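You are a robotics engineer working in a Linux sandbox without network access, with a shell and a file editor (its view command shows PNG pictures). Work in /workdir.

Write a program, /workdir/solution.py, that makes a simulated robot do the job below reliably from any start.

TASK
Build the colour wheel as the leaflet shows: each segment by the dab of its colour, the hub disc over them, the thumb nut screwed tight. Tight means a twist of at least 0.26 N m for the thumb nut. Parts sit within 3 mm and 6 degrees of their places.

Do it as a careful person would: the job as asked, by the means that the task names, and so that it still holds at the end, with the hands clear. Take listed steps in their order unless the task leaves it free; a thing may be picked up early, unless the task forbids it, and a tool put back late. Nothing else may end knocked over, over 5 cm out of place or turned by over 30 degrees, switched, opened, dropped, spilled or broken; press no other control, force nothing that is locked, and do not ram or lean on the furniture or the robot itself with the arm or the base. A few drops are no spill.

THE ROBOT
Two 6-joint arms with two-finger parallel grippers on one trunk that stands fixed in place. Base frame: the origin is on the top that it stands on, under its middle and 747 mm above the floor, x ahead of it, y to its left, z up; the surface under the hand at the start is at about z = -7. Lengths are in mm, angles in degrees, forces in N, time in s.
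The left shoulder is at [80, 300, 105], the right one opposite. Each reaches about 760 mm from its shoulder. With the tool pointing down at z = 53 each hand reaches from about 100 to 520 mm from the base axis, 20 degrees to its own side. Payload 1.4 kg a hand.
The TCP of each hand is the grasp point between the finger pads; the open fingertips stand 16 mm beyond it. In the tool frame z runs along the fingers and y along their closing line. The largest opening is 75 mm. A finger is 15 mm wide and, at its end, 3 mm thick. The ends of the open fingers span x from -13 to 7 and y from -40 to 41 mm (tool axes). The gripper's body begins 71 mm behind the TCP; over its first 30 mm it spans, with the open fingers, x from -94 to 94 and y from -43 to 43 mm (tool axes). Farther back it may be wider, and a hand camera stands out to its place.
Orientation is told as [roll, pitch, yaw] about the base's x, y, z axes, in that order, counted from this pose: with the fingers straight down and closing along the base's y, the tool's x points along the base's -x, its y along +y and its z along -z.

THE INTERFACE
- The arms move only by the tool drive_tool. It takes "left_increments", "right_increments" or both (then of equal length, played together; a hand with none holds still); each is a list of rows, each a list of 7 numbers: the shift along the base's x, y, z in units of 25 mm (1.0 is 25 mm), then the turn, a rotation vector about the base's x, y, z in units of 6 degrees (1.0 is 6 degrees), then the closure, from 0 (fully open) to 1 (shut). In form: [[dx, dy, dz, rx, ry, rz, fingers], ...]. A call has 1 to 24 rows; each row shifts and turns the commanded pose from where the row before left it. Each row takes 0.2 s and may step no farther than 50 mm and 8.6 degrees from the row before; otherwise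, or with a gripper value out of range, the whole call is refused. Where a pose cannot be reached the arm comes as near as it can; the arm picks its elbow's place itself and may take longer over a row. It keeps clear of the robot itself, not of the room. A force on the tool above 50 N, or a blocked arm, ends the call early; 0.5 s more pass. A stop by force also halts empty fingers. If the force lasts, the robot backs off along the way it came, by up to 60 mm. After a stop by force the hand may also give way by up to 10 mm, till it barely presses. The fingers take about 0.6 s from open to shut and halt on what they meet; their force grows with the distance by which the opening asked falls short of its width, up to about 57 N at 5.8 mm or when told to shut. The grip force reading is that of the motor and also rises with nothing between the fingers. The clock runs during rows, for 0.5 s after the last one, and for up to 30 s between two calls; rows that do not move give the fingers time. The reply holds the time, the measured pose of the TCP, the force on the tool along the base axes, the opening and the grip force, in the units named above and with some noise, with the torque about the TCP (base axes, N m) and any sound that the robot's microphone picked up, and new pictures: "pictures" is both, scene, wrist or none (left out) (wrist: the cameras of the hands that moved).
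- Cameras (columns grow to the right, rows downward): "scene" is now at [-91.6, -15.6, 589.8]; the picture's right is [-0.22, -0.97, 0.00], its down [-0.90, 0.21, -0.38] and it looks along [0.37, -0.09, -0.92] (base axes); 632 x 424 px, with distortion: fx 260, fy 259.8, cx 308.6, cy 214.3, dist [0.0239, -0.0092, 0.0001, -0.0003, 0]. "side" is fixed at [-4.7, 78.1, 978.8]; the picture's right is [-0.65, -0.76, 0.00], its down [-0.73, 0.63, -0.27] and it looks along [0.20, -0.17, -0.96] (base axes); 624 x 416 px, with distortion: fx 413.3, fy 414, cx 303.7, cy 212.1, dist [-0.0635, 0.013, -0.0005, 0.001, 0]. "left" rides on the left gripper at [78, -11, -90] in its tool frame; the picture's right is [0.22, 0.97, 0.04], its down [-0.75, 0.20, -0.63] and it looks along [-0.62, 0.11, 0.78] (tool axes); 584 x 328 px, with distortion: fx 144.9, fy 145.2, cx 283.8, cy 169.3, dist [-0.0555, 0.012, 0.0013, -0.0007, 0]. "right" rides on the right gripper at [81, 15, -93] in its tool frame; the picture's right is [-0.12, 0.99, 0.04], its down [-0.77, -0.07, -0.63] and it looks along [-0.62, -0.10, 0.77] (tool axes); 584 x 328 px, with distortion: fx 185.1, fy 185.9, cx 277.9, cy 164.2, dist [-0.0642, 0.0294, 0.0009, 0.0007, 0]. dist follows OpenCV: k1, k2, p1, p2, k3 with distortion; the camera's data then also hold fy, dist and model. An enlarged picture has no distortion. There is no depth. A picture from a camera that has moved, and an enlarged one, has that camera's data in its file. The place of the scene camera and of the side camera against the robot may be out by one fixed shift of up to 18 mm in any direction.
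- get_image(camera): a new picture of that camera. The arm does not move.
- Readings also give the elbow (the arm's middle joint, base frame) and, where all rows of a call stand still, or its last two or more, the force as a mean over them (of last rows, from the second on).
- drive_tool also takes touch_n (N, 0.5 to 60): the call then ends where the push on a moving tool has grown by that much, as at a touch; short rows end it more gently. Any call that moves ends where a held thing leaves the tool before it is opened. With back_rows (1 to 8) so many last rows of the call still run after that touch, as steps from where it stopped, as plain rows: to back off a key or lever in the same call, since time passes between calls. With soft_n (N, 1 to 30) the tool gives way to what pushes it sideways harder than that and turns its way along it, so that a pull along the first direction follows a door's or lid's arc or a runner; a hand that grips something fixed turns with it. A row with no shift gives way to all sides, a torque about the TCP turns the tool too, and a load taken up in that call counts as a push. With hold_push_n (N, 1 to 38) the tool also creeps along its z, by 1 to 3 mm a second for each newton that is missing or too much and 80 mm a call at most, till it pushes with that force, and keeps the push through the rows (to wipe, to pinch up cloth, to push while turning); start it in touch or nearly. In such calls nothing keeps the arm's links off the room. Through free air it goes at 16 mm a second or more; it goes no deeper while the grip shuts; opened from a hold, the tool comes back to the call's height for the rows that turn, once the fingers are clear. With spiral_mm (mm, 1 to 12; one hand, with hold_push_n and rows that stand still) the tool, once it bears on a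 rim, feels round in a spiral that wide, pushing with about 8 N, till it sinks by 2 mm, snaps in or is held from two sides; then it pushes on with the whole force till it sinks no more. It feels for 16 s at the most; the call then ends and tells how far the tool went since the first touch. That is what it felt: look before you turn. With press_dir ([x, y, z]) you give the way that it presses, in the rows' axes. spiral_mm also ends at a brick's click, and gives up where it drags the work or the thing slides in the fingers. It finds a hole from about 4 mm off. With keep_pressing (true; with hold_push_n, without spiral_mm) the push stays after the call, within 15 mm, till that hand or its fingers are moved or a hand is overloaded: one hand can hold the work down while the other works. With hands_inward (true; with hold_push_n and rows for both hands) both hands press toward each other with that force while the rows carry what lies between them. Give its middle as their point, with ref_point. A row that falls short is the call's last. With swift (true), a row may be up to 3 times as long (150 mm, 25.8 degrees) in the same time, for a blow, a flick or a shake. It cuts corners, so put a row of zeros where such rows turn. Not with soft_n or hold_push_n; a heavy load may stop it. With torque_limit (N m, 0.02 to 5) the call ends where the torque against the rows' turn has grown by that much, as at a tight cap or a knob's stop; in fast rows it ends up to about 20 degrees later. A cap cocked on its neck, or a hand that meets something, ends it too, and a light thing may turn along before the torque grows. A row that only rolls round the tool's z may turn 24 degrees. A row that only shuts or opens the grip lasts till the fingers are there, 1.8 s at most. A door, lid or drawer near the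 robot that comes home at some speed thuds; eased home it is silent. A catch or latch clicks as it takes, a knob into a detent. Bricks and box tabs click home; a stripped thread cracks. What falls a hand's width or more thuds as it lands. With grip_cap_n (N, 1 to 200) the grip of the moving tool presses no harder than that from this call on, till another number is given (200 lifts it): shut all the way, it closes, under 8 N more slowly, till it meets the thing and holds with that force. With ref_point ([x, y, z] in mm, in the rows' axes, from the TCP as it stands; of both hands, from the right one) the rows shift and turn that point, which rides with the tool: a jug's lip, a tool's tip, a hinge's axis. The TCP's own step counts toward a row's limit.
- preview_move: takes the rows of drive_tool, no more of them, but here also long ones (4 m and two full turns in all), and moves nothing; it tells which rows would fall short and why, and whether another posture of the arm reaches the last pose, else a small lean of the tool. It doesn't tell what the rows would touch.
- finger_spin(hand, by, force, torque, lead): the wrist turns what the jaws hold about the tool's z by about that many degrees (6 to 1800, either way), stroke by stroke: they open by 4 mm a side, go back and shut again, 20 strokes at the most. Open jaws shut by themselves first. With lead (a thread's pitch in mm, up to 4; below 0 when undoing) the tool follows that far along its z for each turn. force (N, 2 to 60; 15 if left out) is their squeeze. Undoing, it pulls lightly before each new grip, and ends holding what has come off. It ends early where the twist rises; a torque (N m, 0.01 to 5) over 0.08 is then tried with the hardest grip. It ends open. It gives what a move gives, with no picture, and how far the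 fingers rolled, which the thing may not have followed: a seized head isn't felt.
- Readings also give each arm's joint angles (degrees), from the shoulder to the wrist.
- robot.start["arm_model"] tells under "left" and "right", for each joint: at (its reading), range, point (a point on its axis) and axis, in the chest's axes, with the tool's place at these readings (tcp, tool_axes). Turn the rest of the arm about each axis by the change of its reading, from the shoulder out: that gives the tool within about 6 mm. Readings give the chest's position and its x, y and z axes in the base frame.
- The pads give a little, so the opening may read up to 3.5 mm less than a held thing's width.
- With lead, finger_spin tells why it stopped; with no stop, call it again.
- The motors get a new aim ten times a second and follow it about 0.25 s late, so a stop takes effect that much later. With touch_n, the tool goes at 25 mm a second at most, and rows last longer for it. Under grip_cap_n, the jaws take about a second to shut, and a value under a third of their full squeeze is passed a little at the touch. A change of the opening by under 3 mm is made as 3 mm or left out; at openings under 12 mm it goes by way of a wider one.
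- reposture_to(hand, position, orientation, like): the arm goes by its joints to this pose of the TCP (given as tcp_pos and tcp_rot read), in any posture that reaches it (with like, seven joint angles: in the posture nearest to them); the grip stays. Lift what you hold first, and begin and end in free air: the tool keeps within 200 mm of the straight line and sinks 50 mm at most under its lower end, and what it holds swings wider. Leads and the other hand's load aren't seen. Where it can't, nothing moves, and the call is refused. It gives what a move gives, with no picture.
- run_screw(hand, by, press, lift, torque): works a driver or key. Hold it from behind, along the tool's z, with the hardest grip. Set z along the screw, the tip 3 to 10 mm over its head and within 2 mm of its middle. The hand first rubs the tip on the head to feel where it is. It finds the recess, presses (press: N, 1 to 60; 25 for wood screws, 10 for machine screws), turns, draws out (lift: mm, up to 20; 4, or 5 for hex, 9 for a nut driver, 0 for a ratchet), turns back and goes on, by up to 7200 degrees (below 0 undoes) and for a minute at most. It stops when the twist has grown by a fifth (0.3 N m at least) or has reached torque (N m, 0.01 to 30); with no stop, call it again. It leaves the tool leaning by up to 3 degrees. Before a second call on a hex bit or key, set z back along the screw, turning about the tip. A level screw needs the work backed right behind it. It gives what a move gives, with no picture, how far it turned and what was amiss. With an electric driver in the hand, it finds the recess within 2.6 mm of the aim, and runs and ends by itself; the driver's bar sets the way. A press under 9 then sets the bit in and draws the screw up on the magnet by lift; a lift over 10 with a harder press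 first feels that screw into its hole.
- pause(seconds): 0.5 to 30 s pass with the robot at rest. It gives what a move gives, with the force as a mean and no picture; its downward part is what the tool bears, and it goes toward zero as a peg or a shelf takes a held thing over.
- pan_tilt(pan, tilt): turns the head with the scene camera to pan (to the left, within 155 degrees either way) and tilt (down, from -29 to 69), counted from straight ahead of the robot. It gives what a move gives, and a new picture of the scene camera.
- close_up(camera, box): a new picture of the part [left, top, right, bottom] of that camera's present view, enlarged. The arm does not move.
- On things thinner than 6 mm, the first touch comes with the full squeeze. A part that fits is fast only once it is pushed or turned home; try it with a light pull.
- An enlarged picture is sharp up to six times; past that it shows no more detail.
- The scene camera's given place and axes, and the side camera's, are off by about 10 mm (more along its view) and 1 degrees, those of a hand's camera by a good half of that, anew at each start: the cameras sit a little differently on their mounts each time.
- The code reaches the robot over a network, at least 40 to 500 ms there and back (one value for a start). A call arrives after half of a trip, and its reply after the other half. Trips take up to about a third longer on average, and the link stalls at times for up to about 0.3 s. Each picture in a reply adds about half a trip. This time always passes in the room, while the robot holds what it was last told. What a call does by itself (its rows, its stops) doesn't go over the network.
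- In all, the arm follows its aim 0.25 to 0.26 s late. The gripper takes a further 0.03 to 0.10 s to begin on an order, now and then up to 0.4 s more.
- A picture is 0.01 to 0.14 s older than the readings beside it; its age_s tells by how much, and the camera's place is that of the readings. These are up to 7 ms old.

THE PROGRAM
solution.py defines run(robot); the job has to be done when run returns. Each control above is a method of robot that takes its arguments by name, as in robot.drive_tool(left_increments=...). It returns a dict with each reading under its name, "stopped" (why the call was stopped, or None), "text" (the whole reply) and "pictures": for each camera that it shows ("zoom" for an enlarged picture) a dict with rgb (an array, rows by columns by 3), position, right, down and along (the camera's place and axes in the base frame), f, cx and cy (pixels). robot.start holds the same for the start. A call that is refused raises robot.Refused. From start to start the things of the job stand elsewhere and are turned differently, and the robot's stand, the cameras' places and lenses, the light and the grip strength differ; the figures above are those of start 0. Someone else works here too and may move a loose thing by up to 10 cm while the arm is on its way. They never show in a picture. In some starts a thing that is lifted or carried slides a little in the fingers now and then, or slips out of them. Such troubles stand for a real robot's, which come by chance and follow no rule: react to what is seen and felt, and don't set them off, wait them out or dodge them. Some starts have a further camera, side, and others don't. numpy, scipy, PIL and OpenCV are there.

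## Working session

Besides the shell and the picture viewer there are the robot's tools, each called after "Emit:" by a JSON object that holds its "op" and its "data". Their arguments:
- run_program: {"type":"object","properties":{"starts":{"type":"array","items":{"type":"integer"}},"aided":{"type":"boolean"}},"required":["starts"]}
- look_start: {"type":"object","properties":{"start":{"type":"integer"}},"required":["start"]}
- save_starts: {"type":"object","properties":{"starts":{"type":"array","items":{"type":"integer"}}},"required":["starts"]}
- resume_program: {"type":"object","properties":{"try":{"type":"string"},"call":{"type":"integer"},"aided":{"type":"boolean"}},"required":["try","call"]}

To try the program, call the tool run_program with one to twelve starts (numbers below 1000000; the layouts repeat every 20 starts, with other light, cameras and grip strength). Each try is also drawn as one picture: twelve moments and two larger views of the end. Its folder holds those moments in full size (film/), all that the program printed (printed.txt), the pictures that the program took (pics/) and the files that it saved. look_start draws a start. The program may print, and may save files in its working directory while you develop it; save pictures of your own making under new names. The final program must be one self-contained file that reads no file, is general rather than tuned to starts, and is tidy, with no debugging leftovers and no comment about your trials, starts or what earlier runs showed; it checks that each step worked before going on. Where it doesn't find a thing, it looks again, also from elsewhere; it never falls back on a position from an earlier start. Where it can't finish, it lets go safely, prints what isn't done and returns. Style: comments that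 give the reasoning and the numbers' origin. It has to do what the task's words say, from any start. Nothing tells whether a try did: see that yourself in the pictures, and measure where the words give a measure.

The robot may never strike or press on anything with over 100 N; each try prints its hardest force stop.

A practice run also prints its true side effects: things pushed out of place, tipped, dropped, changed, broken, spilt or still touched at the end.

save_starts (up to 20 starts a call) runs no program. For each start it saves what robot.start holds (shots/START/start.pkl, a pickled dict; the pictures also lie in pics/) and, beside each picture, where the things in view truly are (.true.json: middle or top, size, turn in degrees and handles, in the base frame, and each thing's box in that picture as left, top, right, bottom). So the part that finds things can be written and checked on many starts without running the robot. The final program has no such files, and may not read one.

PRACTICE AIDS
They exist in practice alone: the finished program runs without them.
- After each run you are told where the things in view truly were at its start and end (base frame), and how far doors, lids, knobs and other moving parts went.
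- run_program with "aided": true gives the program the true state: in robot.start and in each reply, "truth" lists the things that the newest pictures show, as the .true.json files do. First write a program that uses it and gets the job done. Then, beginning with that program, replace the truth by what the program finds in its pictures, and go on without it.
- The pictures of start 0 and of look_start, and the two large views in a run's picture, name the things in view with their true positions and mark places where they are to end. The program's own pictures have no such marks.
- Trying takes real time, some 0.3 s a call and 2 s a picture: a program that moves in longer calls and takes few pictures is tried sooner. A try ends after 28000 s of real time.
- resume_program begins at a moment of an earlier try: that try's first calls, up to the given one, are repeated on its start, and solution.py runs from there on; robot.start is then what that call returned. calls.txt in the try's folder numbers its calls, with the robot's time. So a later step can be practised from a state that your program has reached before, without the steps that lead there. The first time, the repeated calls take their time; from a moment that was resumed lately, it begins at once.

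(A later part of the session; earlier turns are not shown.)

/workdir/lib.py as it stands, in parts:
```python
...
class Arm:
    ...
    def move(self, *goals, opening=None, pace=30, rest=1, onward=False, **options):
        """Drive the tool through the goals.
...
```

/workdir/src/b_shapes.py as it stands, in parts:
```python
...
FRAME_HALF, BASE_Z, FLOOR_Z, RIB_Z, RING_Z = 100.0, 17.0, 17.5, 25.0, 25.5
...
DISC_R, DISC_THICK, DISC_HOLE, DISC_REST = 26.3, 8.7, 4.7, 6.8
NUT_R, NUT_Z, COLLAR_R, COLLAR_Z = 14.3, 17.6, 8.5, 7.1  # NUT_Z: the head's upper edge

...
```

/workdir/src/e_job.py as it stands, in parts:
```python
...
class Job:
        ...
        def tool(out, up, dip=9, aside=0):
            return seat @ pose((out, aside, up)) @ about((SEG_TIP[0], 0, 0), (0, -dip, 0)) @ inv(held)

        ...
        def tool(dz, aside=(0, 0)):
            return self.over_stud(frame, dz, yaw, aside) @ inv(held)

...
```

```bash
cd /workdir && cat src/d_arm.py src/z_dev.py
```

```text
# ---------------------------------------------------------------- the arms

JOINTS = [0, 1, 3, 4, 5, 6]  # the third of the seven readings never moves
DOWN = np.diag([-1.0, 1, -1, 1])  # the tool with roll, pitch and yaw at zero
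WIDEST = 75.0
FINGERTIP = np.array([4.6, 1.9, 15.5])  # what find_fingertip picks, from the pad's middle

# Spreads of what the readings don't tell about an arm, in the order of Arm.errors: joint
# offsets, shift and turn of the camera on its bracket, shift and turn of the arm's foot
# against what the scene camera sees, and the sag of shoulder and elbow.
ERROR_SPREAD = np.r_[0.5, 0.6, 1.3, 2, 2, 2.5, [6] * 3, [0.4] * 3, [15] * 3, 1, 1, 2, 1, 1]


class Trouble(Exception):
    """A step didn't work."""


def zoom(robot, camera, place, points):
    """An enlarged picture that takes in the points, with the camera believed at `place`."""
    lens = robot.start["pictures"][camera]
    full = np.array(lens["rgb"].shape[1::-1])
    q = apply(inv(place), points)
    uv = [lens["cx"], lens["cy"]] + lens["f"] * q[:, :2] / np.maximum(q[:, 2:], 10.0)
    low = np.clip(uv.min(0), 0, full - 40)
    high = np.clip(uv.max(0), low + 40, full)
    return robot.close_up(camera=camera, box=[int(v) for v in (*low, *high)])["pictures"]["zoom"]


class Arm:
    """One arm. All poses that go in or come out are true ones, as far as it is calibrated."""

    def __init__(self, robot, side):
        self.robot, self.side, self.reply = robot, side, robot.start
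        model, chest = robot.start["arm_model"][side], np.array(robot.start["chest position"])
        self.at, axes, ranges = (np.array(model[key])[JOINTS] for key in ("at", "axis", "range"))
        points = np.array(model["point"])[JOINTS] + chest
        self.foot, self.yaw_signs = points[0], np.sign(axes[[0, 5], 2])
        self.twists = np.zeros((6, 4, 4))
        for twist, axis, point in zip(self.twists, axes / norm(axes)[:, None], points):
            twist[:3] = np.c_[np.cross(np.eye(3), axis), np.cross(point, axis)]
        self.home = pose(np.array(model["tcp"]) + chest, turn_of(np.array(model["tool_axes"]).T))
        # Stay off the joints' stops, and keep the elbow bent.
        self.low, self.high = ranges[:, 0] + [8, 8, 24, 8, 8, 8], ranges[:, 1] - [8, 8, 8, 3.5, 8, 8]
        self.bracket = inv(self.read_pose()) @ camera_pose(robot.start["pictures"][side])
        self.errors = np.zeros(len(ERROR_SPREAD))
        self.frame_sights, self.tip_sights, self.palette = [], [], Palette()
        self.joints = self.aim = self.at
        self.closure = 0.0

    def reading(self, name):
        return np.array(self.reply[f"{self.side}_{name}"])

    def read_pose(self):
        turn = Rotation.from_euler("xyz", self.reading("tcp_rot"), degrees=True).as_rotvec(degrees=True)
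        return pose(self.reading("tcp_pos"), turn) @ DOWN

    def chain(self, joints):
        """The tool's pose as the robot reckons it, for any array of joint angles."""
        turn = np.radians(joints - self.at)[..., None, None]
        links = np.eye(4) + np.sin(turn) * self.twists + (1 - np.cos(turn)) * (self.twists @ self.twists)
        out = self.home
        for i in reversed(range(6)):
            out = links[..., i, :, :] @ out
        return out

    def true_pose(self, joints):
        e = self.errors
        bent = joints + e[:6]
        # Each sag goes with its link's lever; the forearm is level at 104 degrees in all.
        bent[..., 1] += e[18] * (np.sin(np.radians(joints[..., 1])) - 0.5)
        bent[..., 2] += e[19] * (np.cos(np.radians(104 - joints[..., 1] - joints[..., 2])) - 1)
        return pose(e[12:15]) @ about(self.foot, e[15:18]) @ self.chain(bent)

    @property
    def tool(self):
        return self.true_pose(self.joints)

    @property
    def mount(self):
        return pose(self.errors[6:9]) @ self.bracket @ pose(turn=self.errors[9:12])

    def solve(self, goals, seeds=None, model=None):
        """Joint angles for each goal, and by how many degrees or mm they miss it.

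        Where a goal is out of reach, the tool leans rather than leave its place."""
        goals, model = np.asarray(goals), model or self.true_pose
        if seeds is None:
            out = goals[:, :2, 3] - self.foot[:2]
            bearing = np.degrees(np.arctan2(out[:, 1], out[:, 0]))
            yaw = np.array([yaw_of(goal @ DOWN) for goal in goals])
            seeds = np.tile([0.0, 25, 75, 75, 90, 0], (len(goals), 1))
            seeds[:, [0, 5]] = np.c_[bearing, wrap(yaw - bearing)] * self.yaw_signs
        q = np.clip(seeds, self.low, self.high)
        weight, nudges = np.array([20, 20, 20, 1]), np.vstack([np.zeros(6), 1e-3 * np.eye(6)])
        for _ in range(10):
            at = (model(q[:, None] + nudges)[..., :3, :] * weight).reshape(len(q), 7, 12)
            slopes = (at[:, 1:] - at[:, :1]) / 1e-3
            pull = slopes @ ((goals[:, :3] * weight).reshape(-1, 12) - at[:, 0])[..., None]
            stiff = slopes @ slopes.transpose(0, 2, 1) + 1e-4 * np.eye(6)
            free = q + np.linalg.solve(stiff, pull)[..., 0]
            held = np.clip(free, self.low, self.high)
            pin = 1e4 * (held != free)[..., None]  # joints at a stop stay there; the others adapt
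            step = np.linalg.solve(stiff + pin * np.eye(6), pull + pin * (held - q)[..., None])[..., 0]
            q = np.clip(q + np.clip(step, -25, 25), self.low, self.high)
        miss = (model(q) - goals)[:, :3] * [57.3, 57.3, 57.3, 1]
        return q, norm(miss.transpose(0, 2, 1)).max(1)

    def route(self, start, goal, pace):
        """Joint angles along a straight line, `pace` mm and 8 degrees apart at the most."""
        end = self.solve([goal])[0][0]
        a, b = self.true_pose(np.array([start, end]))[:, :3, 3]
        count = int(norm(b - a) / pace) + 1
        while True:
            share = np.linspace(0, 1, count + 1)[:, None]
            seeds = start + share * (end - start)
            steps = self.true_pose(seeds)
            steps[:, :3, 3] = a + share * (b - a)
            path = self.solve(steps, seeds)[0]
            poses = self.chain(path)
            widest = max(norm(turn_of(p @ inv(o))) for o, p in zip(poses, poses[1:]))
            if widest < 8:
                return list(path[1:])
            count = int(count * widest / 7.8) + 1

    def move(self, *goals, opening=None, pace=30, rest=1, onward=False, **options):
        """Drive the tool through the goals.

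        The rows are steps from where the tool has got to, so the lag that it has now (sag,
        friction) is allowed for. `onward` steps from the last goal instead: in touch with
        something, where the lag is the push and must not add up.
        Returns False where a torque limit among the options ended the move."""
        if opening is not None:
            self.closure = float(1 - opening / WIDEST)
        path = [self.aim if onward else self.joints]
        for goal in goals:
            path += self.route(path[-1], goal, pace)
        self.aim = path[-1]
        poses = self.chain(np.array(path + [path[-1]] * rest))
        rows = [[*((b - a)[:3, 3] / 25).tolist(), *(turn_of(b @ inv(a)) / 6).tolist(), self.closure]
                for a, b in zip(poses, poses[1:])]
        for first in range(0, len(rows), 24):
            options[f"{self.side}_increments"] = rows[first:first + 24]
            try:
                self.take(self.robot.drive_tool(**options))
            except self.robot.Refused as refusal:
                raise Trouble(refusal) from None
            stopped = self.reply["stopped"]
            if stopped or "out of reach" in self.reply["text"]:
                self.aim = self.joints  # the robot goes on from where the tool is
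            if stopped and "torque grew" in stopped:
                return False
            if stopped:
                raise Trouble(stopped)
        return True

    def settle(self, goal, within, tries):
        """Work the tool to a goal against the joints' friction. Returns how far off it stays."""
        for _ in range(tries):
            off = inv(self.tool) @ goal
            if norm(off[:3, 3]) < within and norm(turn_of(off)) < 1.2 * within:
                break
            self.move(self.tool @ pose(0.7 * off[:3, 3], 0.7 * turn_of(off)), rest=0)
        return norm((goal - self.tool)[:3, 3])

    def take(self, reply):
        """The pose is read more finely than the joint angles, so these are worked out from it."""
        self.reply = reply
        self.joints = self.unbounded(self.read_pose(), self.reading("joint angles")[JOINTS])

    def unbounded(self, read, seed):
        weight = [200, 200, 200, 1]
        return least_squares(lambda q: ((self.chain(q) - read)[:3] * weight).ravel(), seed, method="lm").x

    def look(self, points, size, between=False):
        """A view of the points by the hand's camera, with the fingers masked out.

        Only the fingers' front faces can hide a thing that is wholly `between` the pads."""
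        picture = zoom(self.robot, self.side, self.tool @ self.mount, points)
        self.joints = self.unbounded(camera_pose(picture) @ inv(self.bracket), self.joints)
        slices = apply(self.tool, fingers(self.reading("opening")))[:, :, 2 * between:]
        pieces = np.concatenate([slices[:, :-1], slices[:, 1:]], axis=2)
        return View(picture, self.tool @ self.mount, size).without(np.concatenate(pieces), 0.5)

    def note_frame(self, view, frame):
        seen = inv(view.place) @ frame
        seen[:3, 3] /= view.size
        self.frame_sights.append((self.joints, seen))

    def note_fingertips(self, view):
        for side in (-1, 1):
            tip = (FINGERTIP + [0, WIDEST / 2, 0]) * [1, side, 1]
            pixel = find_fingertip(view, view.place @ inv(self.mount), tip)
            if pixel is not None:
                self.tip_sights.append(np.r_[tip, (pixel - view.centre) / view.f])

    def misfit(self, frame, size):
        """How far the sights differ from what the present errors predict, over their scatter."""
        parts = [self.errors / ERROR_SPREAD]
        if self.frame_sights:
            joints, seen = (np.array(column) for column in zip(*self.frame_sights))
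            seen[:, :3, 3] *= size
            off = inv(frame) @ self.true_pose(joints) @ self.mount @ seen
            turns = Rotation.from_matrix(off[:, :3, :3]).as_rotvec(degrees=True)
            parts.append(3 * np.arcsinh(np.c_[off[:, :3, 3] / 0.4, turns / 0.12].ravel() / 3))
        if self.tip_sights:
            sights = np.array(self.tip_sights)
            q = apply(inv(self.mount), sights[:, :3])
            parts.append(np.arcsinh((q[:, :2] - sights[:, 3:] * q[:, 2:]).ravel() / 0.3))
        return np.concatenate(parts)


def calibrate(arms, frame, size):
    """Fit the arms' errors to all sights so far. Returns the kit's size, which is fitted too."""
    def misfit(x):
        for arm, errors in zip(arms, x[1:].reshape(len(arms), -1)):
            arm.errors = errors.copy()
        return np.concatenate([[(x[0] - 0.985) / 0.03]] + [arm.misfit(frame, x[0]) for arm in arms])

    best = least_squares(misfit, np.concatenate([[size]] + [arm.errors for arm in arms]), x_scale="jac").x
    misfit(best)
    return best[0]




# ======== development only ========
import pickle, traceback, os
np.set_printoptions(precision=1, suppress=True, linewidth=220)
_run = run
LOG, N, JOB = [], [0], [None]
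OUT = open('trace.txt', 'w')
def say(*a): print(f'[{N[0]}]', *a, file=OUT, flush=True)
def p6(p): return f'{p[:3,3]}{turn_of(p)}'
class Spy:
    def __init__(s, r): s._r = r; s.start = r.start; s.Refused = r.Refused
    def __getattr__(s, k):
        def f(**kw):
            r = getattr(s._r, k)(**kw); N[0] += 1; LOG.append((k, kw, r))
            odd = [l for l in r['text'].split('\n') if not l.startswith(('left_', 'right_', 'clock', 'chest', 'head', 'left joints allow', 'right joints allow'))]
            if k not in ('close_up',) and odd: say('NOTE', k, odd)
            return r
        return f
def _overlay(view, shape, where, text):
    im = np.clip(view.rgb, 0, 255).astype(np.uint8).copy()
    e = cv2.morphologyEx((view.clear > .5).astype(np.uint8), cv2.MORPH_GRADIENT, np.ones((2, 2))) > 0; im[e] = (0, 255, 255)
    rows = np.vstack(shape.edges(apply(inv(where), view.place[:3, 3]) / view.size))
    for u in view.edge_lines(rows, where)[1]: cv2.circle(im, tuple(np.round(u * 16).astype(int).tolist()), 12, (255, 0, 255), -1, cv2.LINE_AA, 4)
    cv2.putText(im, text, (3, 14), 0, .5, (0, 0, 0), 3); cv2.putText(im, text, (3, 14), 0, .5, (255, 255, 255), 1)
    OV.append((N[0], text, cv2.imencode('.jpg', im[..., ::-1], [1, 92])[1]))
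OV, FP, LK = [], [], [0, 0]
_lk = Palette.likeness
def likeness(p, view, name):
    LK[:] = name, {k: [p.rgb(k)] for k in p.samples}; return _lk(p, view, name)
Palette.likeness = likeness
_fp, _fit = find_part, fit_pose
def rel(w): return p6(inv(JOB[0].frame) @ w) if JOB[0] and JOB[0].frame is not None else p6(w)
def find_part(view, shape, likeness, start, *a, **k):
    w, s = _fp(view, shape, likeness, start, *a, **k)
    FP.append(dict(n=N[0], place=view.place, size=view.size, clear=np.packbits(view.clear > 0), name=LK[0], pal=LK[1], sunk=getattr(shape, 'sunk', 0), start=start, a=a, k=k, out=(w, s)))
    ref = np.linalg.norm(view.place[:3, 3]) < 150
    say('  part', type(shape).__name__, f'{s:.2f}', f'held {apply(w, shape.handle * view.size)}' if ref else rel(w), 'from start', apply(w, shape.middle) - apply(start, shape.middle), turn_of(w @ inv(start)))
    _overlay(view, shape, w, f'{N[0]} {type(shape).__name__} {s:.2f}'); return w, s
def fit_pose(view, shape, *a, **k):
    w, s = _fit(view, shape, *a, **k)
    if shape is FRAME: say('  frame', f'{s:.2f}', rel(w)); _overlay(view, shape, w, f'{N[0]} Frame {s:.2f}')
    return w, s
_move = Arm.move
def move(a, *g, **k):
    r = _move(a, *g, **k)
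    e = (a.tool[:3, 3] - g[-1][:3, 3], turn_of(a.tool @ inv(g[-1]))) if g else ()
    say('   move', a.side[0], len(g), *e, 'F', a.reading('force'), 'T', (a.reading('wrist_torque') * 100).round().astype(int), 'op', a.reading('opening'), a.reading('grip_force'), 'q46', a.joints[[3, 5]].round(), r or '')
    return r
Arm.move = move
def _trace(name):
    f = getattr(Job, name)
    def g(s, *a, **k):
        JOB[0] = s; say(name, *[x for x in a if isinstance(x, str)], *[x.side for x in a if isinstance(x, Arm)])
        try: r = f(s, *a, **k)
        except Trouble as e: say('TROUBLE in', name, e); raise
        if isinstance(r, (float, bool, np.floating, np.bool_)): say(name, '->', r)
        return r
    setattr(Job, name, g)
for _n in dir(Job):
    if not _n.startswith('_') and _n not in 'solids part_in lies_at finds_in at seat carried head_view placed_parts board_half crowding holds sight_loose around check_hold plan_grip search_view settle sight_held build over_stud plan_stroke frame_in'.split(): _trace(_n)
def run(robot):
    try: _run(Spy(robot))
    except Exception: traceback.print_exc(file=OUT); print(traceback.format_exc()[-400:])
    OUT.flush()
    pickle.dump((robot.start, LOG), open('log.pkl', 'wb')); pickle.dump(OV, open('ov.pkl', 'wb')); pickle.dump(FP, open('fp.pkl', 'wb'))
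```

```bash
cd /workdir && sed -n 1,260p src/e_job.py
```

```text
# ---------------------------------------------------------------- the job

CARRY_Z = STUD_Z + 15  # a part's underside travels this high: over the stud and the knobs
PAD = np.array([-1.0, 0, 8])  # the middle of the pads' last 16 mm, in tool axes
GRIP = 40  # N: firm, for wood and plastic; only the brass nut gets the full squeeze
PITCH = 1.25  # the stud is an M8
# The task asks for 0.26 N m. The reading scatters by 0.04 and holds some friction, so the
# first aim is well above that. Each time the pads slip short of one, the next one counts.
TWIST_AIMS = (0.43, 0.37, 0.32, 0.29)
# Views of the frame for calibration: turn of the wrist, shift toward the camera and
# sideways, height, and lean both ways. They spread over the postures that the job needs.
CALIBRATION_VIEWS = ((0, 35, 0, 130, 0, -12), (50, 30, -20, 100, -10, -5),
                     (100, 30, 25, 120, 0, 8), (-45, 50, 20, 125, 10, -5),
                     (-100, 20, 20, 90, 5, 0), (0, 65, 0, 85, 0, 0))


def lifted(p, dz):
    return pose(dz * UP) @ p


def strain(arm, tools):
    """A cost for each tool pose: high out of reach, rising near the wrist's stops, and high
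    where the gripper's body (94 mm to either side, 85 behind) comes near the arm's own foot."""
    tools = np.asarray(tools)
    joints, miss = arm.solve(tools)
    room = np.minimum(joints - arm.low, arm.high - joints)
    cramped = np.maximum(0, [0, 0, 4, 4, 0, 12] - room) @ [0, 0, 1, 3, 0, 1]
    gap = np.min([norm(tools[:, :2] @ [x, 0, -85, 1] - arm.foot[:2]) for x in (-94, 94)], 0)
    return 30 * miss + cramped + np.maximum(0, 95 - gap)


class Job:
    def __init__(self, robot):
        self.robot = robot
        self.arms = [Arm(robot, side) for side in ("left", "right")]
        self.palette = Palette()  # the scene camera's
        self.size, self.frame, self.head_sight = 0.985, None, None
        self.placed, self.tight = [], False
        self.taken_at = None  # the tool's pose when it took the part that it carries
        self.tried_grips = []  # arm and yaw of the grips that didn't get the present part home
        self.vain_looks = []  # the spots where a hand didn't find it

    # ---- places

    def at(self, points):
        """Points of the frame's model, in the base frame."""
        return apply(self.frame, np.asarray(points) * self.size)

    def board_half(self, arm, margin):
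        """Corners of the board on an arm's side, with the frame. The margin widens it,
        but not toward the leaflet, which stands behind it and shows the parts too."""
        return self.at([(x, np.sign(arm.foot[1]) * y, 10) for y in (-65, BOARD_Y + margin)
                        for x in (BOARD_X[0] - margin, BOARD_X[1] + 10)])

    def around(self, name, where, margin):
        """A part's outline at the height of its middle, widened by a margin."""
        shape = SHAPES[name]
        outline = (shape.foot[:, :3] + margin * shape.foot[:, 6:]) * [1, 1, 0] + shape.middle[2] * UP
        return apply(where, outline * self.size)

    def solids(self, name, where):
        return [apply(where, solid * self.size) for solid in SHAPES[name].solids]

    def seat(self, name, frame=None):
        frame = self.frame if frame is None else frame
        if name in COLOURS:
            return frame @ yawed(DAB_ANGLE[name]) @ pose((SEG_SEAT, 0, FLOOR_Z * self.size))
        return frame @ pose((BOSS_Z + (name == "nut") * DISC_THICK) * self.size * UP)

    def over_stud(self, frame, dz, yaw=0, aside=(0, 0)):
        """Pose of a part whose underside is dz above the stud's tip."""
        return frame @ pose((*aside, STUD_Z * self.size + dz), yaw * UP)

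    def carried(self, where):
        """A part's pose, levelled and at carrying height."""
        z = max(self.at(CARRY_Z * UP)[2], where[2, 3] + 15)
        return pose((*where[:2, 3], z), yaw_of(where) * UP)

    def park(self, arm):
        """High up by its own shoulder, a hand hides nothing and is in nobody's way."""
        spot = pose((240, 1.15 * arm.foot[1], 230), (0, -20, 0)) @ DOWN
        if norm(arm.tool[:3, 3] - spot[:3, 3]) > 50:
            arm.move(lifted(arm.tool, max(0, 150 - arm.tool[2, 3])), spot, pace=40, rest=0)

    # ---- looking

    def head_view(self, points):
        seen = self.head_sight.copy()
        seen[:3, 3] *= self.size
        place = self.frame @ inv(seen)
        return View(zoom(self.robot, "scene", place, points), place, self.size)

    def find_frame(self):
        """Look for the frame on the table before the robot, then to either side.

        The frame lies level, which corrects the tilt that is given for the scene camera."""
        def look(radius):
            points = apply(guess, arc(radius, 0, 12)[:, :3])
            return View(zoom(self.robot, "scene", place, points), place, self.size)

        for pan in (0, 20, -20, 45, -45):
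            place = camera_pose(self.robot.pan_tilt(pan=pan, tilt=60)["pictures"]["scene"])
            guess = yawed(pan) @ pose((290, 0, 15))  # amid both arms' reach, on a board
            guess = search_frame(look(220), guess, (60, 90, 6, 0.5, 0.5, 60), 30000)
            view = look(165)
            guess = search_frame(view, guess, (5, 5, 10, 1, 1, 3))
            seen, support = fit_pose(view, FRAME, guess, painted(view), 5, (30, 30, 30, 5, 5, 10))
            if support > 0.7:
                self.frame = pose(seen[:3, 3], yaw_of(seen) * UP)
                self.head_sight = inv(place) @ seen
                self.head_sight[:3, 3] /= self.size
                self.palette.learn(view, seen)
                return
        raise Trouble("the frame of the colour wheel is not in sight")

    def frame_in(self, view, name, where):
        """The frame as a view shows it round the parts: it has 1 mm of play on the board."""
        parts = [self.solids(other, self.seat(other)) for other in self.placed]
        view = view.without(sum(parts, self.solids(name, where)))
        frame, support = fit_pose(view, FRAME, self.frame, painted(view), 3, (1.5, 1.5, 1.5, 0.4, 0.4, 0.7))
        return frame if support > 0.5 else self.frame

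    def part_in(self, view, palette, name, where, doubt, close=None):
        """find_part for a part that lies about or in the wheel."""
        shape, likeness = SHAPES[name], palette.likeness(view, name)
        if name in COLOURS and norm(apply(inv(self.frame) @ where, shape.middle)[:2]) < RING_IN:
            shape, likeness = SUNK, top_only(view, likeness)
        return find_part(view, shape, likeness, where, doubt, close)

    def lies_at(self, name, spot):
        """The heights at which a part may rest at a spot, each with how far it may be tilted."""
        x, y, _ = apply(inv(self.frame), spot) / self.size
        if np.hypot(x, y) < RING_OUT:
            return [(RING_Z + 3, 10), (BOSS_Z + DISC_THICK, 10), (FLOOR_Z, 3)]
        if max(abs(x), abs(y)) < FRAME_HALF:
            return [(BASE_Z + 3, 12)]
        if BOARD_X[0] < x < BOARD_X[1] and abs(y) < BOARD_Y:
            return [(SHAPES[name].rest_z, 0.3), (10, 12)]
        return [(TABLE_Z, 0.3), (TABLE_Z / 2, 12)]

    def finds_in(self, view, palette, name, area):
        """Poses at which a view may show a loose part within the area, each with its support."""
        shape = SHAPES[name]
        for pixel in spot_part(view, shape, palette.likeness(view, name), area):
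            level = self.at(shape.middle)[2]
            for height, tilt in self.lies_at(name, view.on_level(pixel, level)):
                start = pose(view.on_level(pixel, level + height) - shape.middle * self.size)
                where, support = self.part_in(view, palette, name, start, (8, 8, 3 + tilt / 3, tilt, tilt, 120))
                middle = apply(where, shape.middle)
                yield where, support - sum(0.2 for spot in self.vain_looks if norm(spot - middle) < 15)

    def survey(self, name):
        """Where a loose part is. The scene camera looks on the board, then on the table
        round it too; last, each hand looks at its half from above."""
        finds, brassy = [], []
        if name == "nut":  # the dabs and the knobs, and at first the warm segments too
            brassy = [self.at(dab[:, :3]) for dab in FRAME.dabs]
            brassy += [self.solids(c, self.seat(c))[1] for c in COLOURS]
            brassy += [self.solids(c, self.seat(c))[0] for c in ("orange", "yellow")]
        for stage in ("board", "table", "hands"):
            for arm in self.arms:
                area, palette = self.board_half(arm, 90 if stage == "table" else 10), self.palette
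                if stage == "hands":
                    arm.move(pose(area.mean(0) + [-30, 0, 170], (0, -25, 0)) @ DOWN, opening=WIDEST)
                    view, palette = arm.look(area, self.size), arm.palette
                    self.park(arm)
                else:
                    view = self.head_view(area + 0.1 * (area - area.mean(0)))
                view = view.without(brassy if stage == "board" else brassy[:-2])
                for where, support in self.finds_in(view, palette, name, area):
                    if support > 0.8:
                        return where
                    finds.append((where, support))
        where, support = best_of(finds)
        if support < 0.45:
            raise Trouble(f"the {name} is not in sight")
        return where

    def is_seated(self, name):
        """Whether the scene camera shows the part's edges where they are in its place."""
        view = self.head_view(self.at(arc(RING_OUT + 6, RING_Z, 12)[:, :3]))
        seat = self.seat(name, self.frame_in(view, name, self.seat(name)))
        where, support = self.part_in(view, self.palette, name, seat, (3, 3, 3, 5, 5, 4),
                                      close=(0.5, 0.5, 0.3, 0.5, 0.5, 0.7))
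        seen, meant = (view.pixels(self.around(name, p, 0)) for p in (where, seat))
        off = norm(seen - meant).max() / view.px_per_mm(seat[:3, 3])
        say('SEAT', name, round(off, 2), round(support, 2))
        # Its play lets a seated part show 1.4 mm off. On the 8 mm high rim it shows 4 mm off.
        return support > 0.6 and off < 2.1

    def calibrate_arm(self, arm):
        """Look at the frame from all round, which shows where camera and fingers truly are."""
        out = self.frame[:2, 3] - arm.foot[:2]
        bearing = np.degrees(np.arctan2(out[1], out[0]))
        for _ in range(2):
            for twist, back, aside, height, *lean in CALIBRATION_VIEWS:
                over = pose(self.frame[:3, 3], (bearing + twist) * UP)
                arm.move(over @ pose((-back, aside, height), (*lean, 0)) @ DOWN, opening=WIDEST)
                view = arm.look(self.at(arc(120, RING_Z, 12)[:, :3]), self.size)
                doubt = (8, 8, 5, 2, 2, 2) if arm.frame_sights else (32, 32, 12, 4, 4, 4)
                guess = search_frame(view, self.frame, doubt, 30000)
                seen, support = fit_pose(view, FRAME, guess, painted(view), 5, (30, 30, 30, 10, 10, 10))
                if support > 0.7:
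                    arm.note_frame(view, seen)
                    arm.note_fingertips(view)
                    arm.palette.learn(view, seen)
                    self.size = calibrate(self.arms, self.frame, self.size)
            if len(arm.frame_sights) >= 5 and len(arm.tip_sights) >= 4:
                return
        raise Trouble(f"the {arm.side} hand's camera doesn't make out the frame")

    # ---- taking a part

    def crowding(self, tools, opening):
        """For each tool pose, how far the open fingers run into the frame, stud or knobs."""
        tips = np.c_[fingers(opening)[:, :2].reshape(-1, 3), np.ones(16)]
        x, y, z, _ = np.moveaxis(inv(self.frame) @ tools @ tips.T / self.size, 1, 0)
        depth = np.clip(np.minimum(FRAME_HALF + 20 - np.maximum(abs(x), abs(y)), RING_Z - z), 0, None)
        knobs = [apply(yawed(DAB_ANGLE[c]), (KNOB_X, 0, 0)) for c in COLOURS if c in self.placed]
        for px, py, _ in knobs + [(0, 0, 0)]:
            depth += np.clip(np.minimum(KNOB_R + 8 - np.hypot(x - px, y - py), STUD_Z - z), 0, None)
        return depth.max(1)

    def plan_grip(self, arm, name, where):
        """The tool's pose on the part that suits both taking and placing it, and its cost.

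        The hand may lean about its closing line only, so that the pads stay flat on the part."""
        shape, plans = SHAPES[name], []
        seat = self.seat(name) if name in COLOURS else self.over_stud(self.frame, 0)
        for lean in (0, -6, 6, -12, 12, -18, -24):
            clear = PAD[2] + 7 * abs(np.sin(np.radians(lean)))  # a leaning fingertip's corner dips
            grips = np.array([pose(shape.handle * self.size + clear * UP, yaw * UP)
                              for yaw in range(0, 360, 6)]) @ pose(turn=(0, lean, 0)) @ DOWN @ pose(-PAD)
            tools = where @ grips
            take = strain(arm, tools) + 0.3 * strain(arm, self.carried(where) @ grips)
            take += 8 * self.crowding(tools, shape.opening)
            for side, yaw in self.tried_grips:  # another try comes from another side
                take += [8 * (side == arm.side and abs(wrap(yaw_of(t @ DOWN) - yaw)) < 25) for t in tools]
            put = strain(arm, lifted(seat, 12) @ grips) + 0.05 * strain(arm, self.carried(seat) @ grips)
            if name not in COLOURS:  # a round part may be put down at any yaw
                put = put.min()
            if name == "nut":  # leaning is worth it where it gives longer strokes
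                put += max(0, 150 - self.plan_stroke(arm, inv(grips[0]))[1]) / 4
            cost = take + put + abs(lean) + np.abs(arm.solve(tools)[0][:, 5]) / 100
            plans.append((grips[cost.argmin()], cost.min() + norm(where[:2, 3] - arm.foot[:2]) / 10))
        return min(plans, key=lambda plan: plan[1])

    def holds(self, arm, name):
        """The pads give, so a held part reads about 1.5 mm narrower than it is."""
        return arm.closure == 1 and abs(arm.reading("opening") + 1.5 - SHAPES[name].width * self.size) < 4.5

    def check_hold(self, arm, name):
        if not self.holds(arm, name):
            raise Trouble(f"the {name} is not between the fingers")

    def sight_loose(self, arm, name, where, margin, doubt, close=None):
        """Fit the part anew by the hand's camera. Someone may have moved it meanwhile."""
        view = arm.look(self.around(name, where, margin), self.size)
        found, support = self.part_in(view, arm.palette, name, where, doubt, close)
        if support < 0.55:
```

```bash
cd /workdir && sed -n 260,490p src/e_job.py; cat rep.py
```

```text
        if support < 0.55:
            self.vain_looks.append(apply(where, SHAPES[name].middle))
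            raise Trouble(f"the {name} is not where it seemed to be")
        return found

    def grasp(self, arm, name, where):
        """Home in on the part in two looks and grip it. Returns its pose in the tool's axes."""
        def above(dz):
            return where @ pose(dz * UP) @ grip

        shape, grip = SHAPES[name], self.plan_grip(arm, name, where)[0]
        self.tried_grips.append((arm.side, yaw_of(above(0) @ DOWN)))
        tilt = 0.5 if tilt_of(where) < 2 else 8
        arm.move(lifted(above(0), 120), lifted(above(0), 60), opening=shape.opening)
        planned, where = where, self.sight_loose(arm, name, where, 35, (7, 7, 5 + tilt, tilt, tilt, 8))
        if norm(turn_of(where @ inv(planned))) > 4:
            grip = self.plan_grip(arm, name, where)[0]
        arm.move(above(45), above(26), above(8), pace=12)
        where = self.sight_loose(arm, name, where, 12, (2.5, 2.5, 1.5, 0.5, 0.5, 2), (1, 1, 0.2, 0.1, 0.1, 1))
        if arm.settle(above(0), 0.9, 4) > 5:
            raise Trouble(f"the fingers don't get to the {name}")
        held = inv(arm.tool) @ where
        held[1, 3] -= apply(held, shape.handle * self.size)[1]  # the jaws will centre it
        arm.move(opening=0, rest=2, grip_cap_n=GRIP)
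        self.check_hold(arm, name)
        return held

    def lift(self, arm, name, held):
        self.taken_at = arm.tool
        arm.move(lifted(arm.tool, 15), self.carried(arm.tool @ held) @ inv(held), pace=12)
        self.check_hold(arm, name)

    def let_go(self, arm, name):
        """Set a part that is still being carried back where it was, open, and clear away."""
        if self.taken_at is not None and self.holds(arm, name):
            with contextlib.suppress(Trouble):
                height = self.at(CARRY_Z * UP)[2] + 35
                high = [lifted(p, max(0, height - p[2, 3])) for p in (arm.tool, self.taken_at)]
                arm.move(*high, lifted(self.taken_at, 12), pace=15)
                arm.move(self.taken_at, pace=3)
        self.taken_at = None
        arm.move(opening=max(SHAPES[name].opening - 6, arm.reading("opening")), rest=2)
        arm.move(arm.tool @ pose(-20 * UP), lifted(arm.tool @ pose(-20 * UP), 25), pace=12, rest=0)
        self.park(arm)

    # ---- placing a part

    def sight_held(self, arm, name, held):
        """One picture gives both the part's pose in the hand and the frame's from here."""
        self.check_hold(arm, name)
        view = arm.look(apply(arm.tool, arc(85, 45, 12)[:, :3]), self.size, between=name == "nut")
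        likeness = arm.palette.likeness(view, name)
        # Between flat pads a part can slide and turn, but not shift across them or tip against them.
        held, support = find_part(view.in_axes_of(arm.tool), SHAPES[name], likeness, held,
                                  (4, 1, 4, 0.3, 5, 8), close=(0.5, 0.2, 0.5, 0.05, 0.7, 0.7))
        if support < 0.5:
            raise Trouble(f"the {name} is not to be made out in the hand")
        return held, self.frame_in(view, name, arm.tool @ held)

    def place_segment(self, arm, name, held):
        """Dip the narrow end between the ribs, slide it in till they hold it, and lay it down.

        The pocket leaves 0.6 mm of play, less than the arm can aim; 6 mm out it leaves 3.6.
        Dipped by 9 degrees with its tip on the floor, the wide end clears the ring by 2 mm."""
        def tool(out, up, dip=9, aside=0):
            return seat @ pose((out, aside, up)) @ about((SEG_TIP[0], 0, 0), (0, -dip, 0)) @ inv(held)

        def is_down():
            say('DOWN', apply(inv(seat) @ arm.tool @ held, (SEG_R, 0, 0))[2].round(1), p6(inv(seat) @ arm.tool @ held))
            ends = apply(inv(seat) @ arm.tool @ held, [(SEG_TIP[0], 0, 0), (SEG_R, 0, 0)])
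            return ends[:, 2].max() < (RING_Z - FLOOR_Z) / 2

        seat = self.seat(name)
        self.lift(arm, name, held)
        for _ in range(3):
            arm.move(self.carried(seat @ pose((6, 0, 0))) @ inv(held), pace=22)
            held, frame = self.sight_held(arm, name, held)
            seat = self.seat(name, frame)
            if arm.solve([tool(0, 0, dip=0)])[1][0] > 1.5:
                raise Trouble(f"the {name} has turned too far in the fingers")
            arm.move(tool(6, 17), pace=10)
            held, frame = self.sight_held(arm, name, held)
            seat = self.seat(name, frame)
            arm.settle(tool(6, 12), 1.0, 3)
            arm.move(tool(6, 1.5), pace=2, rest=0)
            # The arm is soft, under 1 N a mm, so aiming beyond the seat is a light push.
            arm.move(tool(-6, -1), tool(-6, -2, dip=0), pace=2)
            for push in (9, 12):
                if not is_down():  # caught on a rim: wiggle it in with a firmer push
                    wiggle = [tool(-push, -1, aside=aside) for aside in (5, -5, 0)]
                    arm.move(*wiggle, tool(-push, -3, dip=0), pace=2, onward=True)
            arm.move(tool(-1, -3, dip=0), pace=2, onward=True)
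            if is_down():
                self.taken_at = None
                return
        raise Trouble(f"the {name} doesn't go into its pocket")

    def plan_stroke(self, arm, held):
        """The longest clockwise turn that the arm can make over the stud: first yaw, and length."""
        yaws = np.arange(0, 360, 6)
        joints, miss = arm.solve([self.over_stud(self.frame, 2, yaw) @ inv(held) for yaw in yaws])
        best, stretch = [yaws[miss.argmin()]], []
        for i in np.roll(np.arange(len(yaws)), -np.argmax(miss + np.abs(joints[:, 5]))):
            easy = miss[i] < 0.3 and abs(joints[i, 5]) < arm.high[5] - 8
            stretch = stretch + [yaws[i]] if easy else []
            best = max(best, stretch, key=len)
        return best[-1], 6 * (len(best) - 1)

    def onto_stud(self, arm, name, held, yaw):
        """Carry the disc or the nut over the stud and lower its hole onto that."""
        def tool(dz, aside=(0, 0)):
            return self.over_stud(frame, dz, yaw, aside) @ inv(held)

        def is_on():  # even the nut sinks by over 3 mm before its thread takes
            say('DOWN', (inv(self.over_stud(frame, 0)) @ arm.tool @ held)[2, 3].round(1))
            return (inv(self.over_stud(frame, 0)) @ arm.tool @ held)[2, 3] < -1.8

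        frame = self.frame
        self.lift(arm, name, held)
        for _ in range(4):
            for dz, pace in ((15, 22), (6, 6)):
                arm.move(tool(dz), pace=pace)
                held, frame = self.sight_held(arm, name, held)
            if arm.solve([tool(0)])[1][0] > 3:
                raise Trouble(f"the {name} has turned too far in the fingers")
            arm.settle(tool(2.5), 0.6, 6)
            arm.move(tool(-9), pace=1.5)
            if not is_on():  # on the tip: rub round in a spiral, so that it drops on
                spots = arc(1, 0, 27, span=(0, 1080))[:, :2] * np.linspace(2, 6.5, 27)[:, None]
                arm.move(*[tool(-6, spot) for spot in spots], tool(-9), pace=2.5, onward=True)
            if is_on():
                self.taken_at = None
                return held, frame
        raise Trouble(f"the {name} doesn't go onto the stud")

    def place_disc(self, arm, name, held):
        first, length = self.plan_stroke(arm, held)
        yaw = first - length / 2
        held, frame = self.onto_stud(arm, name, held, yaw)
        arm.move(lifted(self.seat(name, frame), 1.5) @ yawed(yaw) @ inv(held), pace=2, onward=True)

    def screw_nut(self, arm, name, held):
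        """Run the nut down in strokes about the stud's true axis, then tighten it by the torque.

        The tool's own z, about which finger_spin turns, is some degrees off that axis."""
        def sweep(begin, end, push=1.5):
            angles = np.linspace(begin, end, int(abs(end - begin) / 7.8) + 2)[1:]
            return [self.over_stud(frame, level - push - PITCH * a / 360, first - a) @ inv(held) for a in angles]

        def angle_reached():
            return wrap(first - length / 2 - yaw_of(inv(frame) @ arm.true_pose(arm.aim) @ held)) + length / 2

        if norm((inv(self.over_stud(self.frame, -8)) @ arm.tool @ held)[:3, 3]) < 7:
            held, frame = self.sight_held(arm, name, held)  # it is on the stud already: don't pull
        else:
            held, frame = self.onto_stud(arm, name, held, self.plan_stroke(arm, held)[0])
        first, length = self.plan_stroke(arm, held)
        level = (inv(self.over_stud(frame, 0)) @ arm.tool @ held)[2, 3]
        home = (inv(self.over_stud(frame, 0)) @ self.seat(name, frame))[2, 3]
        arm.move(*sweep(angle_reached(), 0), onward=True, grip_cap_n=200)
        idle, turned, aims = [], 0, list(TWIST_AIMS)
        while aims and turned < 11 * 360:  # the thread has six turns
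            if arm.move(*sweep(0, length), onward=True, torque_limit=0.22):
                idle.append(arm.reading("wrist_torque")[2])
            angle, twists = angle_reached(), [0]
            # The twist rises by 0.1 N m a step. The head has twelve flats, so pads that
            # slip have done their best after some 45 degrees.
            while angle < length - 4 and len(twists) < 14:
                arm.move(*sweep(angle, angle + 3.5), onward=True, rest=2)
                angle += 3.5
                twists.append(arm.reading("wrist_torque")[2] - max(0.03, np.median(idle or [0])))
                say('TWIST', round(turned + angle), np.round(twists[-1], 2))
                if np.mean(twists[-2:]) > aims[0]:
                    self.tight = True
                    return
            if len(twists) == 14 and max(twists) > 0.2:
                aims.pop(0)
            self.check_hold(arm, name)
            turned += max(angle, 60)
            level = max(level - PITCH * angle / 360, home + 1)
            arm.move(opening=SHAPES[name].opening - 6, onward=True)
            arm.move(*sweep(angle, 0, push=0), onward=True, rest=0)
            arm.settle(*sweep(0, 0, push=0), 1.5, 2)
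            arm.move(opening=0)
        raise Trouble("the nut turns but doesn't come tight")

    # ---- the whole

    def fit_part(self, name):
        """Fetch and place a part till the scene camera shows it in its place."""
        place = {"disc": self.place_disc, "nut": self.screw_nut}.get(name, self.place_segment)
        self.placed = [other for other in self.placed if other != name]
        self.tried_grips, self.vain_looks = [], []
        while (name == "nut" and not self.tight) or not self.is_seated(name):
            if len(self.tried_grips) == 7:
                raise Trouble(f"the {name} doesn't come to sit in its place")
            where = self.survey(name)
            arm = min(self.arms, key=lambda a: self.plan_grip(a, name, where)[1])
            try:
                place(arm, name, self.grasp(arm, name, where))
            except Trouble as trouble:
                print(f"Looking again: {trouble}.")
            self.let_go(arm, name)
        self.placed.append(name)

    def build(self):
        for arm in self.arms:
            self.park(arm)
        self.find_frame()
        for arm in self.arms:
            self.calibrate_arm(arm)
            self.park(arm)
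        # The segments are gone over twice: once the disc is on, none can be put right.
        for name in (*COLOURS, *COLOURS, "disc", "nut"):
            self.fit_part(name)


def run(robot):
    job = Job(robot)
    try:
        job.build()
    except Trouble as trouble:
        print(f"Stopped: {trouble}. Not done:", ", ".join(n for n in SHAPES if n not in job.placed))
        for arm in job.arms:
            with contextlib.suppress(Trouble):
                job.park(arm)
# summary of a batch of runs
import sys,glob,re,os
for d in sorted(glob.glob(f'runs/{sys.argv[1]}_*'),key=lambda x:int(x.split('start')[1])):
    T=open(d+'/trace.txt').read().split('\n')
    print('==',d[5:])
    n=0
    for l in T:
        if re.search('TROUBLE|NOTE|Error|DROP',l) and 'torque grew' not in l and not re.search('TROUBLE in (place_disc|screw_nut)',l):
            n+=1
            if n<9:print('  ',l[:210])
    S=[l.split()[2:] for l in T if ' SEAT ' in l]
    print('   seat max %.2f minsup %.2f'%(max([float(s[1]) for s in S if float(s[2])>.55]+[0]),min([float(s[2]) for s in S if float(s[2])>.55]+[1])),'odd',[s for s in S if 0<float(s[2])<=.55 or float(s[2])>.55 and float(s[1])>1.8],end=' ')
    D=[(l.split()[0],l.split()[2]) for l in T if ' DOWN ' in l]
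    print('down',*[b for a,b in dict(D).items()],'| twist',*[':'.join(l.split()[2:]) if i==0 else l.split()[3] for i,l in enumerate(l for l in T if ' TWIST ' in l)][:30])
```

```bash
cd /workdir && cp -r src src_v3 && python - <<'E'
import re
p='src/b_shapes.py'; s=open(p).read()
s=s.replace("= 14.3, 17.6, 8.5, 7.1","= 14.13, 17.6, 8.5, 7.1"); open(p,'w').write(s)
p='src/e_job.py'; s=open(p).read()
s=s.replace("return ends[:, 2].max() < (RING_Z - FLOOR_Z) / 2","return ends[:, 2].max() < RING_Z - FLOOR_Z - 3  # the height reads true to 3 mm")
s=s.replace("arm.move(tool(-6, -1), tool(-6, -2, dip=0), pace=2)","arm.move(tool(-6, -1), tool(-6, -3, dip=0), pace=2)")
s=s.replace("arm.move(*wiggle, tool(-push, -3, dip=0), pace=2, onward=True)","arm.move(*wiggle, tool(-push, -6, dip=-1), pace=2, onward=True)")
s=s.replace("arm.move(tool(-1, -3, dip=0), pace=2, onward=True)","arm.move(tool(-1, -5, dip=-1), pace=2, onward=True)")
open(p,'w').write(s)
E
diff -r src src_v3; sh build.sh dev && python -c "import ast;ast.parse(open('solution.py').read())"
```

```text
diff -r src/b_shapes.py src_v3/b_shapes.py
20c20
< NUT_R, NUT_Z, COLLAR_R, COLLAR_Z = 14.13, 17.6, 8.5, 7.1  # NUT_Z: the head's upper edge
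---
> NUT_R, NUT_Z, COLLAR_R, COLLAR_Z = 14.3, 17.6, 8.5, 7.1  # NUT_Z: the head's upper edge
diff -r src/e_job.py src_v3/e_job.py
330c330
<             return ends[:, 2].max() < RING_Z - FLOOR_Z - 3  # the height reads true to 3 mm
---
>             return ends[:, 2].max() < (RING_Z - FLOOR_Z) / 2
346c346
<             arm.move(tool(-6, -1), tool(-6, -3, dip=0), pace=2)
---
>             arm.move(tool(-6, -1), tool(-6, -2, dip=0), pace=2)
350,351c350,351
<                     arm.move(*wiggle, tool(-push, -6, dip=-1), pace=2, onward=True)
<             arm.move(tool(-1, -5, dip=-1), pace=2, onward=True)
---
>                     arm.move(*wiggle, tool(-push, -3, dip=0), pace=2, onward=True)
>             arm.move(tool(-1, -3, dip=0), pace=2, onward=True)
```

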